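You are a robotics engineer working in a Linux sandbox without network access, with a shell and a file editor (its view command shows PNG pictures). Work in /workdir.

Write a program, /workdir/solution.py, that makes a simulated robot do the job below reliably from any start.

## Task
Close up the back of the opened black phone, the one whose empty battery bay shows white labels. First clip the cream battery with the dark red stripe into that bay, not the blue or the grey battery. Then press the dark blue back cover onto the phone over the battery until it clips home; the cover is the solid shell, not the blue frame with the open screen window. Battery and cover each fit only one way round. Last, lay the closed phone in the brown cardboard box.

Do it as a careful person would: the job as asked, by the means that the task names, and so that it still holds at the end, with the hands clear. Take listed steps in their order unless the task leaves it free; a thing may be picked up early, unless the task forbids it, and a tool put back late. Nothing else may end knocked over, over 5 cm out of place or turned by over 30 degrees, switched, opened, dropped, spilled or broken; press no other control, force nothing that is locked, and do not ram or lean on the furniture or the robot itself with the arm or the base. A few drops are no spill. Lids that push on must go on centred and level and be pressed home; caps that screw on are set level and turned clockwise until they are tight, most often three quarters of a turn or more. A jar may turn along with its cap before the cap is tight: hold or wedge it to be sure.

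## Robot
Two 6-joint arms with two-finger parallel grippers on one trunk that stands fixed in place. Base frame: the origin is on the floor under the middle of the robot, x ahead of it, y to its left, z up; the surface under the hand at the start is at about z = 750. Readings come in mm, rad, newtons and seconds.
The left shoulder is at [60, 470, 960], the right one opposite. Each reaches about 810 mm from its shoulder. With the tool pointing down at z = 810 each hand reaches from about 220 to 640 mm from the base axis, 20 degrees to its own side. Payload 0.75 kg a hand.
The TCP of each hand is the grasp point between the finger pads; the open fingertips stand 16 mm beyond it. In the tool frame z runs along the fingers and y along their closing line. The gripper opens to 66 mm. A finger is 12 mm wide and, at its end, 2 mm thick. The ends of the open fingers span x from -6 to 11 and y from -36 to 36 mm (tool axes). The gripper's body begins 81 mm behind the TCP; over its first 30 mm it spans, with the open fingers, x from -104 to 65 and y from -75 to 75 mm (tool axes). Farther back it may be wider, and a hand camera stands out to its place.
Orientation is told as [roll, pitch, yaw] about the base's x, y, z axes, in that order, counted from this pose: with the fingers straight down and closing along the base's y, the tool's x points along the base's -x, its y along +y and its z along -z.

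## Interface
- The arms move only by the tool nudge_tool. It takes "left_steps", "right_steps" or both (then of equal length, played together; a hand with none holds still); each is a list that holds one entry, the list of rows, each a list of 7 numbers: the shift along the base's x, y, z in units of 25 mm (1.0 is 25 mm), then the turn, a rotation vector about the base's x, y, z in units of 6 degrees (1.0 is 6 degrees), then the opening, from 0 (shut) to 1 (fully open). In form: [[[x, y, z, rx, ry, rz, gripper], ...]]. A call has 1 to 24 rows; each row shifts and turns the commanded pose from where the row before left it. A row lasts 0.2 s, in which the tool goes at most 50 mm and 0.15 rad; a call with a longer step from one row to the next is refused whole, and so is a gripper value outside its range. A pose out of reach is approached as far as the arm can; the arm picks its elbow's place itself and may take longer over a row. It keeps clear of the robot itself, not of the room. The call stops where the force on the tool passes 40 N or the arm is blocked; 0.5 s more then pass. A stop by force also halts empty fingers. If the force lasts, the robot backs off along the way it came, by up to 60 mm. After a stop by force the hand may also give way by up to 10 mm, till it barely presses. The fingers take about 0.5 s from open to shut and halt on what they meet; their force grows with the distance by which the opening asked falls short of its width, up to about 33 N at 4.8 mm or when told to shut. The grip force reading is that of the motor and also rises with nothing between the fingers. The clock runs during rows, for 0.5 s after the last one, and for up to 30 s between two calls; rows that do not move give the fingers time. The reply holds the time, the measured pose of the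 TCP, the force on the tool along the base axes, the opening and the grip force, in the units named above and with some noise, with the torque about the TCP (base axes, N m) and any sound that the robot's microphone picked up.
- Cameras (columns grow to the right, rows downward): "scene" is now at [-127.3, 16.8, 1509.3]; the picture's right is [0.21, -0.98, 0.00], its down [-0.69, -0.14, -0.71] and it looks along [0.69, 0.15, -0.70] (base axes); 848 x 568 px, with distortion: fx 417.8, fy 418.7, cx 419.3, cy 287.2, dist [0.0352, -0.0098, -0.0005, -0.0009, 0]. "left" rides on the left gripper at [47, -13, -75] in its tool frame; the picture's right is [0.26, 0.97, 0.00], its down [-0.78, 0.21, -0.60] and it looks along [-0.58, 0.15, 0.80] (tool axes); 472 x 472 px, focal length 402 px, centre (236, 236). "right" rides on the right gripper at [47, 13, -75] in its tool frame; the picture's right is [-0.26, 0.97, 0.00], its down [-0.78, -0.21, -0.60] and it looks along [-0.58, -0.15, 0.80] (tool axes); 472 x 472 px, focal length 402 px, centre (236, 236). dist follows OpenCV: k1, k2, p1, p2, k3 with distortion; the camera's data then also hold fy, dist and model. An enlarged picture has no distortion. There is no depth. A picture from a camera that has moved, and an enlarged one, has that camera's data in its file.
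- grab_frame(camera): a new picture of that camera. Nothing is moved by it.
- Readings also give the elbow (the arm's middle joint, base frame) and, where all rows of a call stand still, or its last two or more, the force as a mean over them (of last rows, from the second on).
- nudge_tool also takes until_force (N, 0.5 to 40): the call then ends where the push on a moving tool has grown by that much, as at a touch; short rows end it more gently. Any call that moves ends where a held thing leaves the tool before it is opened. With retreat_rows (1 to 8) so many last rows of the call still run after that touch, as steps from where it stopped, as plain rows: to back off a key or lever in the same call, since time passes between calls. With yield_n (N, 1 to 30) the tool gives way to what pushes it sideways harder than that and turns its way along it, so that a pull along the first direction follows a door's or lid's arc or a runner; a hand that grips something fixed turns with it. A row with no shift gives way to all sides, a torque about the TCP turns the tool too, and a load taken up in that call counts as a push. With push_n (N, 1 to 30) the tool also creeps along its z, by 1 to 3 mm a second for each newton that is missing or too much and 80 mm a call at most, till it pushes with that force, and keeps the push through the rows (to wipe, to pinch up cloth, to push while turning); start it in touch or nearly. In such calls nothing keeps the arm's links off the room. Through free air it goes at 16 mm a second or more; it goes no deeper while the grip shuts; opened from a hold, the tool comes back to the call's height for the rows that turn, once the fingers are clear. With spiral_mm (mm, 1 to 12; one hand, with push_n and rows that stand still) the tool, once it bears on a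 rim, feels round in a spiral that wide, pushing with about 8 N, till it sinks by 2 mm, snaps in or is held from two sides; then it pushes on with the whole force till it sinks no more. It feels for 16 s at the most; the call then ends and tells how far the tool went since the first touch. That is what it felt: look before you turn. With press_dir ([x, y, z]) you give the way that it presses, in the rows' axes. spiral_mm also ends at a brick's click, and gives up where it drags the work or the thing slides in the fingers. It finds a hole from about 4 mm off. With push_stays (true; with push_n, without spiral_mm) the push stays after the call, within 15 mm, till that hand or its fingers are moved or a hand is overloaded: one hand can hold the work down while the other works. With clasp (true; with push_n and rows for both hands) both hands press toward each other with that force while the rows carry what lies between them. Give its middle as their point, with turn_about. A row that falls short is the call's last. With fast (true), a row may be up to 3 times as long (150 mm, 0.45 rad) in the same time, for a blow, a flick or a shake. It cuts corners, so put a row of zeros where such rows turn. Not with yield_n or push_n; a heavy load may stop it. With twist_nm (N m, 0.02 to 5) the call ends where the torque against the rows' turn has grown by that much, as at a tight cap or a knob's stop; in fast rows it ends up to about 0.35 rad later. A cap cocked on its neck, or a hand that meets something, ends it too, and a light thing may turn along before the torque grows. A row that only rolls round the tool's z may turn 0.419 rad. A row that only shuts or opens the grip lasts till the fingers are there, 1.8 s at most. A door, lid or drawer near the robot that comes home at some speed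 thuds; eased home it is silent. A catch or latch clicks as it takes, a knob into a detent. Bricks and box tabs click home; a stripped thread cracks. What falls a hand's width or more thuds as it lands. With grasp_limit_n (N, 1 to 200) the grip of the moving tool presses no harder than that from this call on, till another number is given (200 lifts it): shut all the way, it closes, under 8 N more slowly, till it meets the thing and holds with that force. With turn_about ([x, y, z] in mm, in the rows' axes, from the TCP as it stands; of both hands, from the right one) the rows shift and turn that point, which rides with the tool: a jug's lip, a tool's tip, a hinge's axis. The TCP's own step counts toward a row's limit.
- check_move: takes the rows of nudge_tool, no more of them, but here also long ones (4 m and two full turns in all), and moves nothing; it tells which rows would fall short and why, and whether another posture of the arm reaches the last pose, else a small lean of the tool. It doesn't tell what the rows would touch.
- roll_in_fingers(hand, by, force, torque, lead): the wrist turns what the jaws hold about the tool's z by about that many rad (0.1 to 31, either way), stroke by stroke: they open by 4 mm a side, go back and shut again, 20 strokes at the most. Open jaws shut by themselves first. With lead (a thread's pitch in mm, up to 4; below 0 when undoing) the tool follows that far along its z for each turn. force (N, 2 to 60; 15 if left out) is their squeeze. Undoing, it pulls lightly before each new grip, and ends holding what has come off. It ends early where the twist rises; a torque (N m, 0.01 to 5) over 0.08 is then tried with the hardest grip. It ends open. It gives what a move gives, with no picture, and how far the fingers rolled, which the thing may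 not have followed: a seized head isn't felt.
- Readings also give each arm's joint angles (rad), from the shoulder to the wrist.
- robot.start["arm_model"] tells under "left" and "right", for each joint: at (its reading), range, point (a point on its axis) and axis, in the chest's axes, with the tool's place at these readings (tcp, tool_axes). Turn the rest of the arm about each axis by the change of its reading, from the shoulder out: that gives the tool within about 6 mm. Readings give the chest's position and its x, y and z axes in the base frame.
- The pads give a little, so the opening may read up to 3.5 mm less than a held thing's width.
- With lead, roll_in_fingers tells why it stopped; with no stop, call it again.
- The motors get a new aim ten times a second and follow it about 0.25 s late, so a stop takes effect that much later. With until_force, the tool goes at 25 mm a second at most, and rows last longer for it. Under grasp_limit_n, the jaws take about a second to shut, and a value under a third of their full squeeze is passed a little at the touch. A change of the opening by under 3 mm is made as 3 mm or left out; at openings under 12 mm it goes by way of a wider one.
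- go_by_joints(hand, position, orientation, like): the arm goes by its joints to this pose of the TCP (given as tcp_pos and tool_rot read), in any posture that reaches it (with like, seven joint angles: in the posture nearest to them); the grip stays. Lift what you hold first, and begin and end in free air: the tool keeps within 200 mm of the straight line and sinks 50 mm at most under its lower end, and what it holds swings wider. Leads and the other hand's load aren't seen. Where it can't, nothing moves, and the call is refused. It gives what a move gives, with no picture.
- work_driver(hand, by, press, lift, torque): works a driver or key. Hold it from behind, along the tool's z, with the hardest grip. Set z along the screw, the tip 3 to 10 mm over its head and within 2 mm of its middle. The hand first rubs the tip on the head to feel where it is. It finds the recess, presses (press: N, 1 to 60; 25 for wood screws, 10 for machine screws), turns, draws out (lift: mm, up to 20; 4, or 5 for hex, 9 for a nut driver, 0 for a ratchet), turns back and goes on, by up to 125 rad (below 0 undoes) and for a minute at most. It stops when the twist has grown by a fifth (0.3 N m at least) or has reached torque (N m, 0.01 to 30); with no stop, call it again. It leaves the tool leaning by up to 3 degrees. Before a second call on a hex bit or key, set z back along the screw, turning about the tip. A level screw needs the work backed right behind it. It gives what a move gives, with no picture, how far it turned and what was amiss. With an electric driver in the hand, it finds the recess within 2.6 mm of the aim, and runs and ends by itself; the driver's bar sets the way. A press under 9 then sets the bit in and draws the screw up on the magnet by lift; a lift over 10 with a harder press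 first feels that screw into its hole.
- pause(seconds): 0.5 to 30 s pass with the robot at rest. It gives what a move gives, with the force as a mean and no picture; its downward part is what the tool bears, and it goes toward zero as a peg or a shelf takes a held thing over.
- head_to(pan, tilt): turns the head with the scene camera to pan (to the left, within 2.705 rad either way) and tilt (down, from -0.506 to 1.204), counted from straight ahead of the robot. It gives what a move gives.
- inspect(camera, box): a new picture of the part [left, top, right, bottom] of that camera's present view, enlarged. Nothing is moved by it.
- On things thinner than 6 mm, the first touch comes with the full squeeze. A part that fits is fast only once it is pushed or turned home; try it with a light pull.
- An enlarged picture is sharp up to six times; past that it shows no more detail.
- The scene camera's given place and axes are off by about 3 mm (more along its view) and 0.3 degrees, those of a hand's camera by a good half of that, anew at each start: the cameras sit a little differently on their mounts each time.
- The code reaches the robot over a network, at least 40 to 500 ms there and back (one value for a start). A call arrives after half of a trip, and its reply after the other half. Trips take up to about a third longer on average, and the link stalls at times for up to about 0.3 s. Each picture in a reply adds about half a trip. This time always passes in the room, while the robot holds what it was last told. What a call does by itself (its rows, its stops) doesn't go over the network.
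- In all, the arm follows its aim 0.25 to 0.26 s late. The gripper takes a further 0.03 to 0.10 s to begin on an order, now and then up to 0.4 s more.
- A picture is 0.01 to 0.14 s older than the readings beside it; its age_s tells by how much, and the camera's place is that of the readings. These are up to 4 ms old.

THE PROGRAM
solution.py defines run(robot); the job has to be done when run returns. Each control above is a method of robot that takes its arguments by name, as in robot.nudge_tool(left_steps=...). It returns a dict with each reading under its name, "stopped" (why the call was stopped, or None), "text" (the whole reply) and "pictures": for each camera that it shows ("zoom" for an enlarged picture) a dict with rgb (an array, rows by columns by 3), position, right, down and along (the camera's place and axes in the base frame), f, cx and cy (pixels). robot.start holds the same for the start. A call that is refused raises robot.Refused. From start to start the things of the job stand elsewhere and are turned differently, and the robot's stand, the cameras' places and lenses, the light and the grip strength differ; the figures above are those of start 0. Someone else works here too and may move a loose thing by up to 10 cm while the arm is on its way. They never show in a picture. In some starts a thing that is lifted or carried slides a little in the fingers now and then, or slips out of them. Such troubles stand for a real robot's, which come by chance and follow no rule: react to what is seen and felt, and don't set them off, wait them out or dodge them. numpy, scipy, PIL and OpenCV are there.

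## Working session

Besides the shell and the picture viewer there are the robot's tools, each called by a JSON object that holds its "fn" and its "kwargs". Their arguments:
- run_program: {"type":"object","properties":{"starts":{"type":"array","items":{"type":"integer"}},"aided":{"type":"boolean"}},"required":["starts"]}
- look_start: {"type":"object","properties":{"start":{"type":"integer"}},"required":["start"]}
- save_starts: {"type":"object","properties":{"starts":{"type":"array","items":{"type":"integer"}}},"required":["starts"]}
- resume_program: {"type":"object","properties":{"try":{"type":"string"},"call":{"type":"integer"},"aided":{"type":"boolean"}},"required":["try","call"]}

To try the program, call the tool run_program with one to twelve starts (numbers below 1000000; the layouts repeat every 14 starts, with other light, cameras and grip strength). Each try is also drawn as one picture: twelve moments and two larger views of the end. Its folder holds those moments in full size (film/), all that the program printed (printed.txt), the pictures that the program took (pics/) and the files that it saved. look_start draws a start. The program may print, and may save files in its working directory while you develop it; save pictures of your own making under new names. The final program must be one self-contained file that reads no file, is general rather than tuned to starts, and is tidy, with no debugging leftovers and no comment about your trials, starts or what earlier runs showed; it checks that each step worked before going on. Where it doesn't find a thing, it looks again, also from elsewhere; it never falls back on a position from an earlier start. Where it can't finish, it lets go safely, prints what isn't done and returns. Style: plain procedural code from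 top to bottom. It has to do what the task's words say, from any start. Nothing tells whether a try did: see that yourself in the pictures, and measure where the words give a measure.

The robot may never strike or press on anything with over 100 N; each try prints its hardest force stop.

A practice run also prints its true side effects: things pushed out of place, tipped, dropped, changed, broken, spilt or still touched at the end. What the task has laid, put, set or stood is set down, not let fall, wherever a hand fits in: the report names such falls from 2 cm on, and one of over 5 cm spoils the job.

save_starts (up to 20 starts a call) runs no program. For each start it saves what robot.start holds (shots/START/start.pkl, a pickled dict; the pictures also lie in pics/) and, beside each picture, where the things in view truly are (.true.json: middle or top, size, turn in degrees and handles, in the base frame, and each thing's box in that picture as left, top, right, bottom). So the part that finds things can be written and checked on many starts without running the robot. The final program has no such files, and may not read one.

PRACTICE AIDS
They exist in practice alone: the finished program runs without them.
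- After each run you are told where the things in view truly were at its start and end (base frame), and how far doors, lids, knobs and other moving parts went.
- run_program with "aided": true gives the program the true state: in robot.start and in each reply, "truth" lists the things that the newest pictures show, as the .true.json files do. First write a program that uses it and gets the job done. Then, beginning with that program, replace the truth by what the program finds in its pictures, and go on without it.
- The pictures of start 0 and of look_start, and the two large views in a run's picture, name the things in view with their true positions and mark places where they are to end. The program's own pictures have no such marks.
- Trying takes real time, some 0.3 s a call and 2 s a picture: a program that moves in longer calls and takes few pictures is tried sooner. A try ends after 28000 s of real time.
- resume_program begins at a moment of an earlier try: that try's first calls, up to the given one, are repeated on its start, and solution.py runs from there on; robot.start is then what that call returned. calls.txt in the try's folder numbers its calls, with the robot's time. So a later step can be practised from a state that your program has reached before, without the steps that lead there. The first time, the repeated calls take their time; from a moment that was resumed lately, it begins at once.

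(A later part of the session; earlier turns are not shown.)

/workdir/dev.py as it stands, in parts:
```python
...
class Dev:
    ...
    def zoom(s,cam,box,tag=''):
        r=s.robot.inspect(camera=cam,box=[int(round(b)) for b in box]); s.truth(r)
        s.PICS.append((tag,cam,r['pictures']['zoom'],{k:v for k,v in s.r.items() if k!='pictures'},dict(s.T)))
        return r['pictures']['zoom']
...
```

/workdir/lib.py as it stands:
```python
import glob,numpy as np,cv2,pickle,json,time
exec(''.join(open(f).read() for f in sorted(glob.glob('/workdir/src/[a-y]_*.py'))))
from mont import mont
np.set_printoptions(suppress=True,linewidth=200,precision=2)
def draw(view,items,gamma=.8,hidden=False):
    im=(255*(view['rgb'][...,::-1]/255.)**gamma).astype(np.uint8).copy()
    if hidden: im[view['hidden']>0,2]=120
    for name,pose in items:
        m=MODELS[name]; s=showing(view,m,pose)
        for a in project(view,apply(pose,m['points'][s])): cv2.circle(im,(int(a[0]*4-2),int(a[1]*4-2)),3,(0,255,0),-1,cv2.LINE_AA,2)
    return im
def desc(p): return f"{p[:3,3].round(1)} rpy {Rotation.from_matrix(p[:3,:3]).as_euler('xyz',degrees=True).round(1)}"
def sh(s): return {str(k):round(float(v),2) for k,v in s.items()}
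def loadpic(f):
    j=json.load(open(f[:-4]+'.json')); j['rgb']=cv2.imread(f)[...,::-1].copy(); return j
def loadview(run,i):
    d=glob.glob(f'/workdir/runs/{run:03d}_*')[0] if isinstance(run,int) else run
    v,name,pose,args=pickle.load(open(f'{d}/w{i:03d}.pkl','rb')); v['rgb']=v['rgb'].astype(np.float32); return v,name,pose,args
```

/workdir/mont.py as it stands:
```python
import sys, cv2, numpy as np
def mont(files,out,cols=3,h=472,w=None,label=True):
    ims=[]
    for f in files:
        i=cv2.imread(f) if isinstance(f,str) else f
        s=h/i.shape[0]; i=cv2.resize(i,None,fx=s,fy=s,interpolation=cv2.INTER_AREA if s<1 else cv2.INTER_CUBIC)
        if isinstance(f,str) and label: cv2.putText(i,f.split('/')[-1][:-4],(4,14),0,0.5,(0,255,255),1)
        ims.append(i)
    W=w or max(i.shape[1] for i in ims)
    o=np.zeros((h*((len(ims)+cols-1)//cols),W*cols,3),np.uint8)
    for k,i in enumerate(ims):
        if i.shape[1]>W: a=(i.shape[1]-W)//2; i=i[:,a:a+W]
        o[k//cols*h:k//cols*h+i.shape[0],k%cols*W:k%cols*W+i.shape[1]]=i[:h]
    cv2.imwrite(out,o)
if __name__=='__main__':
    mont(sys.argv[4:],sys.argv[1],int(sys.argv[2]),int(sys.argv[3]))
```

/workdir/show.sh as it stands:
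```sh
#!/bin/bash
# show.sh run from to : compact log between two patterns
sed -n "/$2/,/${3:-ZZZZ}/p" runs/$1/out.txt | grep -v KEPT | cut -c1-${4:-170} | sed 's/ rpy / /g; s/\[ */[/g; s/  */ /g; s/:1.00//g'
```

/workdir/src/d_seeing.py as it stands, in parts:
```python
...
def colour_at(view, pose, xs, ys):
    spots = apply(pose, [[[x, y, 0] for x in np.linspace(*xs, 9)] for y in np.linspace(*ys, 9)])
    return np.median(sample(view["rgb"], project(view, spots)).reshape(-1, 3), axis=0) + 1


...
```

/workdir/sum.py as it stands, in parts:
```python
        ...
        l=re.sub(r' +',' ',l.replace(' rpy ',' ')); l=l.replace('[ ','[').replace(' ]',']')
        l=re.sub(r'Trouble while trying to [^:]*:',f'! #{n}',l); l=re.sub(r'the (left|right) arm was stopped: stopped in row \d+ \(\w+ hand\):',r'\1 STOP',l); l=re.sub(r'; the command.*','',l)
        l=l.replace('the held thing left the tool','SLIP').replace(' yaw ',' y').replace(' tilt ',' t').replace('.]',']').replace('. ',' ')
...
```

```bash
cd /workdir && ./show.sh 035_start5 "STEP press" "Trouble" 150 | grep -v lifts | head -30; grep -E "SEAT cover|Trouble" runs/035_start5/out.txt | sed 's/ rpy / /g; s/\[ */[/g; s/  */ /g; s/Trouble while trying to//' | cut -c1-130 | tail -19
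```

```text
 STEP press the back cover home
 [60] #148 cover [348.4 99.5 784.9] [0.7 0.6 0.1] body windows 
 [61] #149 cover [348.4 99.5 785.1] [0.7 0.5 0.1] body:0.99 windows TRUE [350, 100] top 784 yaw 0 tilt 0
 [62] #150 loaded phone [284.1 -29.7 755.8] [-0.8 0.5 -90.2] battery body cap stripe 
 [63] #151 loaded phone [283.3 -29.6 757.3] [-0.5 0.5 -90.1] battery:0.62 body:0.95 cap stripe TRUE [283, -30] top 761 yaw -90 tilt 
 [64] #154 loaded phone [277.5 -33.8 762.4] [-0.8 -0.8 -92. ] battery body:0.99 cap stripe:0.91 
 [65] #156 loaded phone [282. -32.6 761.2] [0.1 0. -90.1] battery body:0.99 cap:0.71 stripe:0.91 
 [66] #158 loaded phone [281.4 -32.9 761.3] [0. 0.1 -90. ] battery body:0.95 cap:0.82 stripe:0.91 
 [67] #160 loaded phone [281.5 -33.1 760.5] [0.2 0. -90. ] battery:0.99 body:0.54 cap stripe 
 [68] #164 cover [350. 97.1 784.7] [-0.6 -0.3 0.3] body windows 
 [69] #166 cover [349.6 97.3 784.3] [-0.3 -0.5 0.3] body:0.96 windows 
 [70] #168 cover [349.3 97.3 784.2] [-0.2 -0.7 0.3] body:0.96 windows 
 [71] #170 cover [349.1 97.4 784. ] [-0.1 -0.7 0.3] body:0.95 windows 
 miss [0.9 0.6 0.4]
 [72] #173 cover [349.4 97. 800.7] [-0.3 -0.8 0.5] body:0.81 windows 
 [73] #175 cover [263. 69.6 802.4] [6.2 -2.6 -90.3] body windows 
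 [74] #176 loaded phone [282.4 -32.7 761.3] [0.1 0.1 -90.1] battery body stripe:0.84 
 moved [0.1 0.4 0. ] [0. 0. -0.]
 [75] #178 cover [268.5 8.5 786.6] [8.2 -2.9 -90. ] body:0.95 windows 
 [76] #179 plain phone [281.4 -32.9 761.3] [0. 0.1 -90. ] body:0.00 
 moved [-0. -0. 0.] [-0. 0. 0.]
 [77] #181 cover [272.8 -23.2 778.3] [8.1 -2.9 -89.9] body windows:0.85 
 [78] #182 plain phone [281.5 -33.1 760.5] [0.2 0. -90. ] body:0.00 
 moved [-0. 0. -0.] [-0. 0. 0.]
 off plan [-1.9 -0.6 -0. ] [-0.3 0.3 -0.1][-8.2 17.6 4.4]
 off plan [0.8 1.6 -0.9] [-0.1 0. -0.2][-6.7 16.4 2.7]
 off plan [-2. -0.1 0. ] [-0. 0.5 0.4][-6.5 19.3 2.8]
 [79] #188 cover [283.3 -31. 768.3] [7.7 -2.9 -89.8] body:0.97 
 SEAT cover [-2. 1.9 6.3] [7.4 -2.9 0.2] true [-2. -1. 6.] yaw 0 tilt 7
 lay out cover left [265. 130. 757.] [3.2 0. 11.4]
 press the back cover home: the cover did not clip in
 SEAT cover [-1.7 1.4 3.4] [0. -3.2 -0. ] true [-4. -1. 4.] yaw 0 tilt 3
 press the back cover home: the left arm was stopped: stopped in row 4 (left hand): the force on the tool passed its limit at 40 N
 SEAT cover [-1.2 1.6 2.9] [-0. -2.9 0.3] true [-5. -0. 4.] yaw 0 tilt 3
 press the back cover home: the left arm was stopped: stopped in row 5 (left hand): the force on the tool passed its limit at 40 N
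 SEAT cover [-3.1 0.7 2.9] [-0.2 -3. 0.5] true [-4. -0. 4.] yaw 0 tilt 3
 press the back cover home: the left arm was stopped: stopped in row 5 (left hand): the force on the tool passed its limit at 40 N
 SEAT cover [-4.3 -0.9 3.2] [-0.1 -2.9 0.7] true [-5. -0. 4.] yaw 0 tilt 3
 SEAT cover [-5.5 -1.3 3. ] [-0.2 -2.9 0.9] true [-5. -1. 4.] yaw 0 tilt 3
 press the back cover home: the cover did not clip in
 press the back cover home: the left arm was stopped: stopped in row 5 (left hand): the held thing left the tool; the commanded po
 press the back cover home: the left arm was stopped: stopped in row 14 (left hand): the held thing left the tool; the commanded p
 SEAT cover [3.7 3. 3.4] [-0.2 0.3 0.4] true [-3. -0. 4.] yaw 0 tilt 3
 press the back cover home: the left arm was stopped: stopped in row 5 (left hand): the force on the tool passed its limit at 40 N
 SEAT cover [-1. 2.7 4.2] [-0.5 -2.4 0.5] true [-4. -0. 4.] yaw 0 tilt 3
 press the back cover home: the cover did not clip in
 SEAT cover [2.7 2.8 1.9] [0.1 1.6 -0.3] true [0. -0. 2.] yaw 0 tilt 1
 SEAT cover [1.7 2.5 0.7] [-0. 0.4 -0.6] true [-1. 1. 2.] yaw -1 tilt 1
 lay the phone in the box: the right arm was stopped: stopped in row 4 (right hand): the held thing left the tool; the commanded p
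```

```bash
cd /workdir && cat > t_col.py <<'E'
from lib import *
rows={}
for f in sorted(glob.glob('runs/03[25]_*/w*.pkl')+glob.glob('runs/029_*/w*.pkl')):
    v,n,pose,args=pickle.load(open(f,'rb'))
    if n!='battery': continue
    v['rgb']=v['rgb'].astype(np.float32)
    c,s=colour_at(v,pose,(-18,24),(-4,15)),colour_at(v,pose,(-20,24),(-14,-8))
    rows.setdefault((f.split('/')[1][4:],'hand' if 'tool' in v else 'head','far' if pose[0,3]>450 else 'near'),[]).append([c[0]/c[1],c[2]/c[1],s[0]/s[1],s[2]/s[1],c[1]/s[1],c[1]])
for k,r in rows.items(): print(*k,np.min(r,0),np.max(r,0))
E
python3 t_col.py; grep -h -B1 "heard: snap" runs/03[25]_*/out.txt | grep press | sed 's/\[ */[/g; s/  */ /g' | awk '{print $4}' | tr '\n' ' '; python3 - <<'E'
import cv2,glob,numpy as np
fs=sorted(glob.glob('/workdir/runs/035_start12/pics/07*zoom.png')); print(fs)
cv2.imwrite('/workdir/tmp/a.png',cv2.imread(fs[0])[100:450,250:750])
E
```

```text
start1 head near [  1.07   0.81   1.3    1.     1.76 207.  ] [  1.07   0.82   1.33   1.02   1.79 208.03]
start1 hand near [  0.98   0.75   1.22   1.06   1.64 138.31] [  1.05   0.87   2.42   1.4    4.65 228.79]
start11 head near [  1.07   0.81   1.36   1.04   1.95 199.  ] [  1.07   0.81   1.39   1.06   1.96 199.96]
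start11 hand near [  1.05   0.74   1.32   1.07   1.74 104.44] [  1.08   0.82   2.79   1.49   5.42 183.84]
start13 head near [  1.08   0.79   1.93   1.17   3.15 163.83] [  1.1    0.8    2.41   1.37   4.48 193.03]
start13 hand near [ 1.03  0.73  1.01  0.6   1.5  98.56] [  1.13   0.97   3.34   1.5    8.02 234.49]
start4 head near [  1.06   0.86   1.51   1.17   2.32 202.56] [  1.06   0.86   1.52   1.17   2.34 202.81]
start4 hand near [  1.03   0.76   1.39   1.05   1.62 140.  ] [  1.18   0.88   2.92   1.44   4.73 247.94]
start12 head near [  1.09   0.78   1.49   1.05   2.18 197.1 ] [  1.1    0.8    1.9    1.15   3.05 207.75]
start12 hand near [  1.09   0.71   1.27   0.93   1.74 133.98] [  1.12   0.84   2.73   1.37   4.78 212.84]
start3 head near [  1.04   0.86   1.49   1.17   2.26 226.95] [  1.04   0.86   1.5    1.18   2.29 227.16]
start3 hand near [  1.06   0.78   1.39   1.06   1.82 151.69] [  1.11   0.92   2.51   1.4    4.37 229.84]
start5 head near [  1.09   0.79   1.58   1.12   2.4  165.88] [  1.1    0.82   2.29   1.33   3.76 186.06]
start5 hand near [  1.02   0.75   1.16   1.02   1.31 114.93] [  1.1    0.88   2.62   1.48   4.98 223.16]
start8 head near [  1.11   0.78   1.49   1.04   2.04 208.06] [  1.14   0.8    1.86   1.11   2.84 226.16]
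start8 hand near [  1.09   0.74   1.38   1.08   1.77 135.38] [  1.14   0.84   2.89   1.45   5.17 227.61]
start12 head far [ 0.67  1.61  0.91  0.98  1.46 90.03] [ 0.7   1.66  0.99  1.08  1.63 93.44]
start12 hand far [ 0.64  1.31  1.12  0.88  0.76 86.44] [  0.99   1.39   1.16   1.02   0.86 106.38]
7.9] 15.8] 6.6] 13.9] 9.2] 15.5] 10.2] 7.6] 14.9] 8.8] 14.3] 7.1] 15.2] 6.5] 20. []Traceback (most recent call last):
  File "<stdin>", line 3, in <module>
IndexError: list index out of range
```

View /workdir/tmp/a.png

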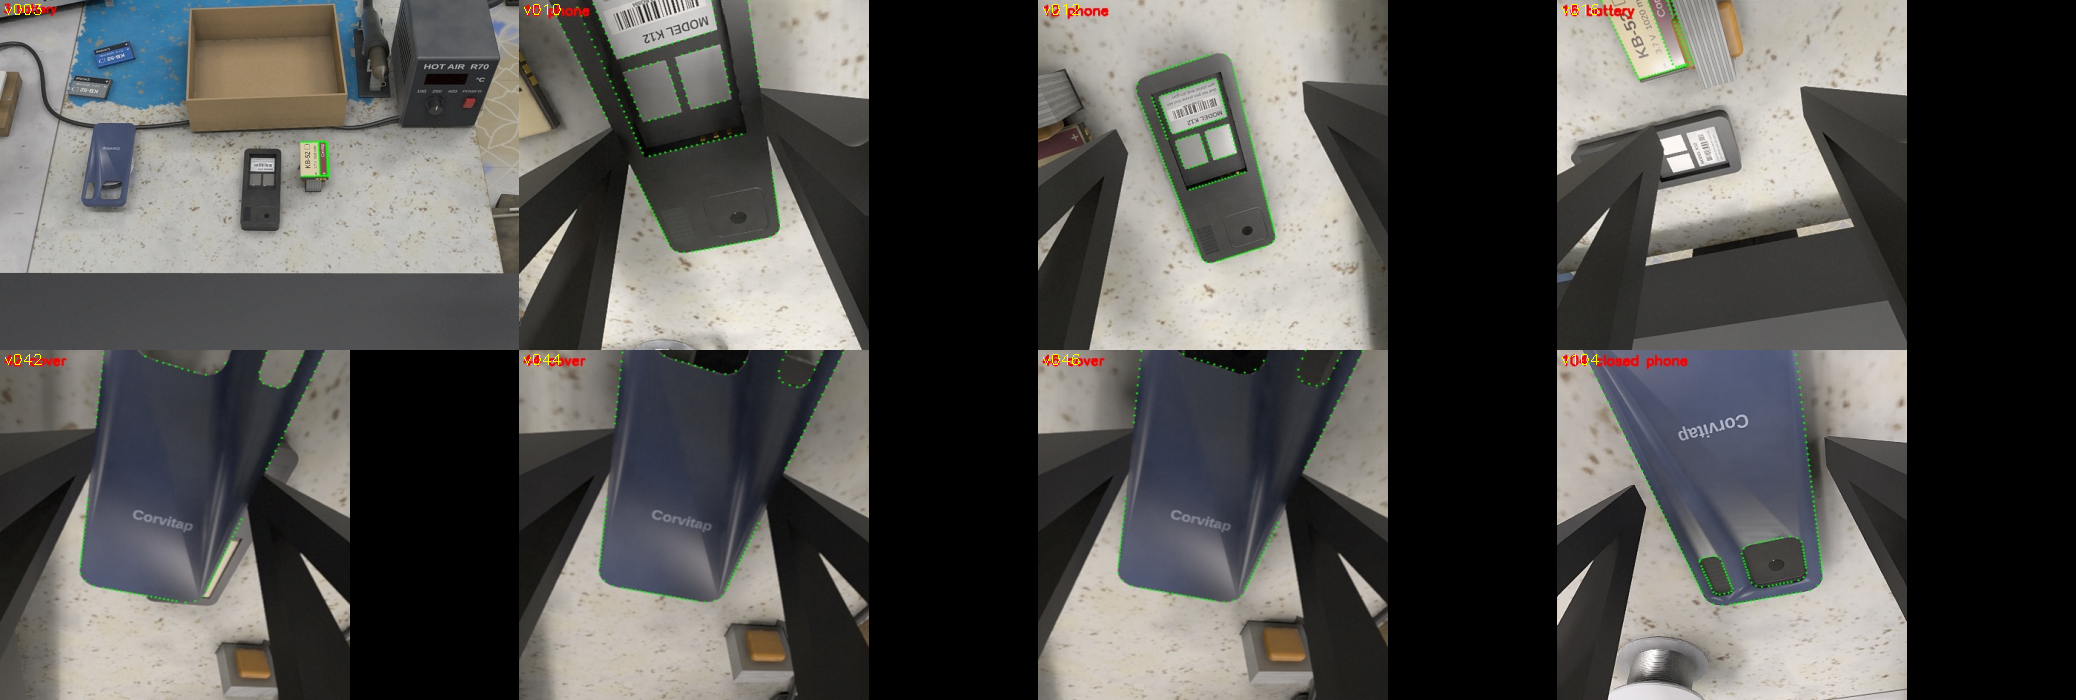

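```bash
cd /workdir && ls runs/035_start12/pics | grep png | sed -n '30,36p' | tr '\n' ' '; ./show.sh 035_start12 "lay out phone" "TRUTH" 140 | tail -6; python3 - <<'E'
import cv2,glob,numpy as np
fs=[f for f in sorted(glob.glob('/workdir/runs/035_start12/pics/*zoom.png')) if int(f.split('/')[-1][:3])>71]; print(fs[0])
a=cv2.imread(fs[0]); cv2.imwrite('/workdir/tmp/a.png',cv2.resize(a[150:400,350:700],None,fx=2,fy=2,interpolation=cv2.INTER_CUBIC))
E
```

```text
078_right.png 080_right.png 082_right.png 085_right.png 088_scene.png 093_zoom.png 094_zoom.png  [25] #67 battery [348. -94.5 790.4] [-0.7 -2.1 0.3] body cap stripe 
 [26] #69 battery [348. -94.5 790.3] [-0.8 -1.9 0.3] body cap stripe 
 miss [-0.1 -0.2 0.4]
 # 71 121.8 stopped in row 4 (right hand): the held thing left the tool; the commanded pose is now the measured one ['stopped in row 4 (ri
Trouble while trying to clip the battery into the phone: the right arm was stopped: stopped in row 4 (right hand): the held thing left the t
 TRUTH phone[271, -14, 756] yaw -90 tilt 1 cover[350, 150, 781] yaw 0 tilt 0 battery[344, -63, 767] yaw -87 tilt 90
/workdir/runs/035_start12/pics/093_zoom.png
```

View /workdir/tmp/a.png

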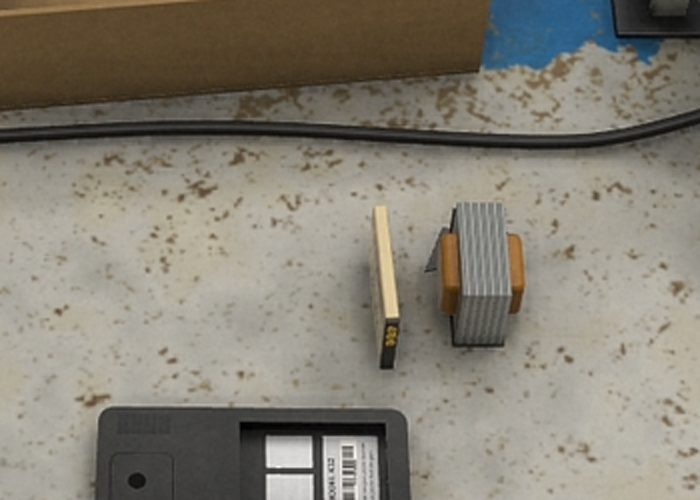

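```bash
cd /workdir && ./show.sh 035_start8 "lay out phone" "TRUTH" 130 | head -9 | tail -5; grep -E "^(2[5-9]|30|20[3-8]) " runs/035_start8/trace.txt; grep -nE "drag|lay out|TRUTH|lifts" runs/035_start5/out.txt | sed 's/\[ */[/g; s/  */ /g' | cut -c1-140 | tail -22 | grep -v "lifts \[0 0 0 0 0 0 0 0 0 0 0"
```

```text
 [13] #25 phone [270.2 -13.5 759.4] [0.1 0. 17.5] bay:0.84 body label plates 
 miss [-0.1 0.4 -0.8]
 [14] #28 phone [275.5 -8.2 773.3] [0.8 -0.1 17.6] bay:0.94 body:0.31 label:0.48 plates:0.09 
Trouble while trying to clip the battery into the phone: the phone is not where the right hand expects it
 TRUTH phone[266, -5, 756] yaw 16 tilt 1 battery[350, -150, 788] yaw 0 tilt 0 cover[350, 100, 781] yaw 0 tilt 0
26 r n2 q[1.157, 0.782, 1.361, 1.025] p[266, -14, 770] F[-8, -18, 5] o45.6 
27 r n4 q[1.157, 0.759, 1.349, 1.061] p[266, -12, 784] F[-1, -3, -9] o46.4 
30 r n17 q[1.157, 0.75, 1.347, 1.058] p[267, -10, 788] F[2, 6, 1] o0.0 STOP
204 r n5 q[0.824, 1.044, 0.609, 1.117] p[557, -28, 861] F[-4, -3, -8] o57.8 
205 r n24 q[0.822, 1.023, 0.684, 1.094] p[551, -36, 849] F[2, 1, 2] o57.8 STOP
207 r n24 q[0.813, 0.585, 1.379, 0.984] p[466, -118, 874] F[15, 18, -4] o57.8 
208 r n21 q[0.641, -0.304, 2.19, 1.321] p[251, -327, 971] F[11, 10, 1] o57.8 
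227: lifts [0 0 0 0 0 0 0 0 12 20 24 24 24]
233: TRUTH phone[292, -33, 756] yaw -91 tilt 1 battery[291, -54, 758] yaw -91 tilt 1 cover[268, 132, 754] yaw -60 tilt 0
249: lifts [24 24 16 4 0 0]
281: TRUTH phone[293, -36, 756] yaw -91 tilt 1 battery[293, -57, 758] yaw -91 tilt 1 cover[293, -31, 762] yaw -91 tilt 3
330: TRUTH phone[292, -34, 756] yaw -91 tilt 1 battery[292, -56, 758] yaw -90 tilt 1 cover[292, -30, 762] yaw -91 tilt 3
377: TRUTH phone[291, -33, 756] yaw -91 tilt 1 battery[291, -55, 758] yaw -90 tilt 1 cover[291, -28, 761] yaw -91 tilt 3
451: lay out cover left [265. 130. 757.] [3.2 0. 11.4]
466: lifts [4 4 0 0 0 0 4 8 20 24 24 24]
481: TRUTH phone[289, -32, 756] yaw -91 tilt 1 battery[289, -54, 758] yaw -90 tilt 1 cover[268, 133, 754] yaw -60 tilt 0
512: lifts [24 24 16 4 0 0]
523: TRUTH phone[289, -32, 756] yaw -91 tilt 1 battery[289, -54, 758] yaw -90 tilt 1 cover[270, -3, 761] yaw -92 tilt 12
529: lay out cover left [265. 130. 757.] [3.2 0. 11.4]
543: lifts [0 0 0 0 4 4 4 16 20 24 24]
546: TRUTH phone[289, -33, 756] yaw -91 tilt 1 battery[288, -54, 758] yaw -91 tilt 1 cover[276, 144, 754] yaw -64 tilt 0
577: lifts [24 24 20 12 0 0 0]
636: TRUTH phone[291, -37, 756] yaw -91 tilt 1 battery[291, -59, 758] yaw -90 tilt 1 cover[291, -33, 762] yaw -91 tilt 3
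649: lay out cover left [265. 130. 757.] [3.2 0. 11.4]
664: lifts [0 0 0 0 0 0 0 8 20 24 24 24]
677: TRUTH phone[292, -37, 756] yaw -91 tilt 1 battery[292, -59, 758] yaw -91 tilt 1 cover[268, 134, 754] yaw -60 tilt 0
708: lifts [28 28 16 4 0 0]
771: TRUTH phone[299, -37, 756] yaw -91 tilt 1 battery[299, -58, 758] yaw -91 tilt 1 cover[299, -36, 759] yaw -92 tilt 1
792: lifts [0 0 0 0 0 0 12 24 24 24 20 16 16 12 12 12 8 8 8 8 0]
```

```bash
cd /workdir && ls && wc -l src/*.py mains/*.py && cat build.sh && cat src/a_motion.py
```

```text
__pycache__
ba2.py
ba3.py
ba4.py
ba5.py
ba6.py
ba_finger.py
ba_finger2.py
ba_phone.py
build.sh
dev.py
fric.py
fric2.py
kin.py
last.sh
lib.py
mains
mont.py
mt.py
pics
runs
shots
shots.py
show.sh
solution.py
src
start0
sum.py
sum.sh
t_box.py
t_box2.py
t_col.py
t_cov.py
t_edge.py
t_fing.py
t_grip.py
t_reach.py
t_res.py
t_stiff.py
t_survey.py
t_survey2.py
tmp
tv.py
vis.py
  266 src/a_motion.py
  246 src/b_vision.py
   57 src/c_room.py
  141 src/d_seeing.py
  210 src/e_handling.py
  237 src/f_job.py
   63 src/g_run.py
   39 mains/bat1.py
   24 mains/bat2.py
    4 mains/box1.py
   55 mains/common.py
   14 mains/cov1.py
   14 mains/cov2.py
   41 mains/fine_test.py
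   49 mains/flow1.py
    6 mains/flow2.py
    2 mains/full.py
   27 mains/joint_test.py
   20 mains/motion_test.py
   31 mains/noise_test.py
   16 mains/orbit.py
   10 mains/peek.py
   15 mains/press1.py
   23 mains/probe.py
    2 mains/res.py
   31 mains/shape.py
   29 mains/stretch.py
   17 mains/survey_data.py
 1689 total
#!/bin/bash
cd /workdir
if [ -n "$1" ]; then cat src/[a-y]_*.py mains/common.py "$@" > solution.py
else cat src/[a-z]_*.py | grep -vE '^\s*(log|note|keep)\(' > solution.py; fi
python3 -m py_compile solution.py
"""Close up a keypad phone: clip in its battery, press on its back cover, lay it in the box.

Poses are 4x4 matrices in the base frame (mm). The head camera finds things, each hand's camera
measures them against its own fingers, and every step is looked at before the next one begins.
"""
import itertools

import cv2
import numpy as np
from numpy.linalg import inv, norm
from scipy import ndimage
from scipy.spatial.transform import Rotation

HANDS = ("left", "right")
SIDE = {"left": 1, "right": -1}
BENCH = 750.0
FULL_OPEN = 66.0
JOINTS = [0, 1, 3, 4, 5, 6]
DOWN = np.diag([-1.0, 1.0, -1.0, 1.0])
SLACK = np.array([0.8, 2.0, 3.0, 1.5, 3.0, 2.0]) / 1000   # a joint is not turned back for less than this (rad)
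GIVE = np.array([0, 5.4, 3.8, 0, 0, 0]) / 1e6             # rad per N mm of shoulder and elbow
STRETCHED = 0.9                                           # elbow angle (rad) under which the arm is nearly straight

world = {"snaps": 0, "bodies": {}}
arms = {hand: {} for hand in HANDS}


class Trouble(Exception):
    """A step went wrong; the text says how."""


# ---------------------------------------------------------------- geometry

def shift(x=0.0, y=0.0, z=0.0):
    pose = np.eye(4)
    pose[:3, 3] = x, y, z
    return pose


def spin(vector):
    pose = np.eye(4)
    pose[:3, :3] = Rotation.from_rotvec(vector).as_matrix()
    return pose


def turn(x=0.0, y=0.0, z=0.0):
    return spin(np.radians([x, y, z]))


def rotvec(pose):
    return Rotation.from_matrix(pose[:3, :3]).as_rotvec()


def apply(pose, points):
    return np.asarray(points, float) @ pose[:3, :3].T + pose[:3, 3]


def placed(position, pose):
    """The orientation of pose at another position."""
    result = pose.copy()
    result[:3, 3] = position
    return result


def yaw_of(pose):
    return np.degrees(np.arctan2(pose[1, 0], pose[0, 0]))


def tilt_of(pose):
    return np.degrees(np.arccos(np.clip(pose[2, 2], -1, 1)))


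def level(pose):
    return placed(pose[:3, 3], turn(z=yaw_of(pose)))


def gap_between(goal, pose):
    """Shift (mm) and rotation vector (rad) that lead from pose to goal."""
    return np.r_[goal[:3, 3] - pose[:3, 3], rotvec(goal @ inv(pose))]


# ---------------------------------------------------------------- arms

def call(name, **arguments):
    reply = getattr(world["robot"], name)(**arguments)
    if "left_tcp_pos" in reply:
        world["readings"] = reply
    world["snaps"] += "snap" in str(reply.get("heard", ""))
    return reply


def other(hand):
    return HANDS[1 - HANDS.index(hand)]


def reading(hand, name):
    return np.array(world["readings"][f"{hand}_{name}"])


def read_pose(hand):
    pose = shift(*reading(hand, "tcp_pos"))
    pose[:3, :3] = Rotation.from_euler("xyz", reading(hand, "tool_rot")).as_matrix()
    return pose @ DOWN


def tool_pose(hand):
    """The tool's pose, with the error of the read orientation taken out."""
    pose = read_pose(hand)
    return placed(pose[:3, 3], arms[hand]["skew"] @ pose)


def forward(hand, angles):
    """The read pose of the tool at these joint angles, and its Jacobian."""
    model = world["robot"].start["arm_model"][hand]
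    chain = shift(*world["robot"].start["chest position"])
    axes, points = [], []
    for joint, angle in zip(JOINTS, angles):
        axis, point = np.array(model["axis"][joint]), np.array(model["point"][joint])
        axes.append(chain[:3, :3] @ axis)
        points.append(apply(chain, point))
        chain = chain @ shift(*point) @ spin(axis * (angle - model["at"][joint])) @ shift(*-point)
    tool = shift(*model["tcp"])
    tool[:3, :3] = Rotation.from_matrix(np.transpose(model["tool_axes"])).as_matrix()
    tool = chain @ tool
    return tool, np.vstack([np.cross(axes, tool[:3, 3] - points).T, np.transpose(axes)])


def solve(hand, pose, angles):
    """Joint angles near the given ones for a read pose, or None if it is out of reach."""
    angles = np.array(angles, float)
    for _ in range(40):
        tool, jacobian = forward(hand, angles)
        step = np.linalg.lstsq(jacobian, gap_between(pose, tool), rcond=None)[0]
        angles += step / max(1.0, abs(step).max() / 0.3)
        if abs(step).max() < 1e-5:
            return angles
    return None


def joints_now(hand):
    angles = reading(hand, "joint angles")[JOINTS]
    exact = solve(hand, read_pose(hand), angles)
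    return angles if exact is None else exact


def joints_for(hand, goal):
    """Joint angles that bring the tool to goal, clear of the trunk and with some travel to spare, or None."""
    model = world["robot"].start["arm_model"][hand]
    pose = placed(goal[:3, 3], inv(arms[hand]["skew"]) @ goal)
    knuckles = apply(pose, list(itertools.product((-8, 8), (-33, 33), [-65])))
    angles = solve(hand, pose, np.array(model["at"])[JOINTS])
    if angles is None or knuckles[:, 0].min() < 208 - 0.3 * (goal[2, 3] - BENCH - 22):
        return None
    angles = (angles + np.pi) % (2 * np.pi) - np.pi
    low, high = np.array(model["range"])[JOINTS].T
    inside = np.all(angles > low + 0.03) and np.all(angles < high - 0.03)
    return angles if inside and angles[2] > 0.4 and angles[4] > 0.2 else None


def friction(hand, angles):
    """By how much each joint's command must lead the joint to keep it moving (rad)."""
    lever = abs(forward(hand, angles)[1][2, 1])
    return np.array([3.0, 2.8 + 0.0375 * lever, 8.0, 2.0, 3.5, 2.5]) / 1000


def send(hand, rows, **options):
    return call("nudge_tool", **{f"{hand}_steps": [[list(map(float, row)) for row in rows]]}, **options)


def still_rows(hand, count):
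    return [[0.0] * 6 + [arms[hand]["opening"] / FULL_OPEN]] * count


def rows_between(hand, commands):
    """Rows that lead the commanded pose through these joint angles."""
    poses = [forward(hand, angles)[0] for angles in commands]
    rows = []
    for before, after in zip(poses, poses[1:]):
        step = gap_between(after, before)
        pieces = int(np.ceil(max(norm(step[:3]) / 48, norm(step[3:]) / 0.145, 1)))
        rows += [[*step[:3] / 25 / pieces, *np.degrees(step[3:]) / 6 / pieces, arms[hand]["opening"] / FULL_OPEN]] * pieces
    return rows


def play(hand, rows):
    for index in range(0, len(rows), 24):
        stopped = send(hand, rows[index:index + 24])["stopped"]
        if stopped:
            arms[hand]["lead"] = np.zeros(6)
            raise Trouble(f"the {hand} arm was stopped: {stopped}")


def way_to(hand, goal, pace):
    """Joint angles along the straight way to goal, about pace mm apart."""
    first, last = joints_now(hand), joints_for(hand, goal)
    if last is None:
        raise Trouble(f"the {hand} arm cannot reach {np.round(goal[:3, 3])}")
    origin = read_pose(hand)[:3, 3]
    swing = abs(last - first)[[0, 3, 4, 5]].sum()
    count = int(np.ceil(max(norm(goal[:3, 3] - origin) / pace, swing / min(0.13, 0.012 * pace), 2)))
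    return [moved_to(hand, first + part * (last - first), origin + part * (goal[:3, 3] - origin))
            for part in np.arange(1, count + 1) / count]


def moved_to(hand, angles, position):
    """Joint angles that bring the tool to position, turned as it is at the given angles."""
    result = solve(hand, placed(position, forward(hand, angles)[0]), angles)
    return angles if result is None else result


def in_turns(way):
    """The way, with shoulder and elbow taking turns where a nearly straight arm has them turn opposite ways.

    Their friction together would read as a force that stops the arm. The joint that lifts the hand goes first.
    """
    result = way[:1]
    for angles in way[1:]:
        step = angles - result[-1]
        if min(angles[2], result[-1][2]) > STRETCHED or step[1] * step[2] >= 0:
            result.append(angles)
            continue
        pieces = int(np.ceil(abs(step[2]) / 0.12))
        for _ in range(pieces):
            lifted, there = result[-1] + np.minimum(step, 0) * [0, 1, 1, 0, 0, 0] / pieces, result[-1] + step / pieces
            result += [lifted, lifted, there, there]
    return result


def follow(hand, way):
    """Go through a list of joint angles, leading every joint by its friction."""
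    arm, first = arms[hand], joints_now(hand)
    width = friction(hand, way[-1])
    way, lead, dragged = in_turns([first] + way), arm["lead"], first
    commands = [first + lead]
    for previous, angles in zip(way, way[1:]):
        step = angles - dragged
        moving = abs(step) > np.where(step * lead > 0, 0.0006, SLACK)
        lead = np.where(moving, np.sign(step) * width, np.clip(lead, -width, width))
        if angles[2] < STRETCHED and lead[1] * lead[2] < 0:
            lead[1:3] *= moving[1:3]
            commands.append(previous + lead * [1, 0, 0, 1, 1, 1])
        dragged = np.where(moving, angles, dragged)
        commands.append(angles + lead)
    play(hand, rows_between(hand, commands) + still_rows(hand, 1))
    reached = joints_now(hand)
    arm["lead"] = np.where(abs(reached - first) > 0.012, lead, np.clip(way[-1] + lead - reached, -width, width))


def move(hand, goal, pace=22.0):
    follow(hand, way_to(hand, goal, pace))


def bear_down(hand, newtons):
    """Add about this much downward push. Only shoulder and elbow take part, so that the tip does not wander."""
    arm, first = arms[hand], joints_now(hand)
    push = -forward(hand, first)[1][2] * newtons * GIVE
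    play(hand, rows_between(hand, [first + arm["lead"] + push * part for part in (0, 0.4, 0.8, 1)]) + still_rows(hand, 2))
    arm["lead"] = arm["lead"] + push - (joints_now(hand) - first)
    return reading(hand, "contact_force")[2]


def ease_off(hand):
    """Take the push off, so that the hand stays where it is when the fingers open."""
    first = joints_now(hand)
    play(hand, rows_between(hand, [first + arms[hand]["lead"] * part for part in (1, 0.5, 0)]) + still_rows(hand, 1))
    arms[hand]["lead"] = first - joints_now(hand)
```

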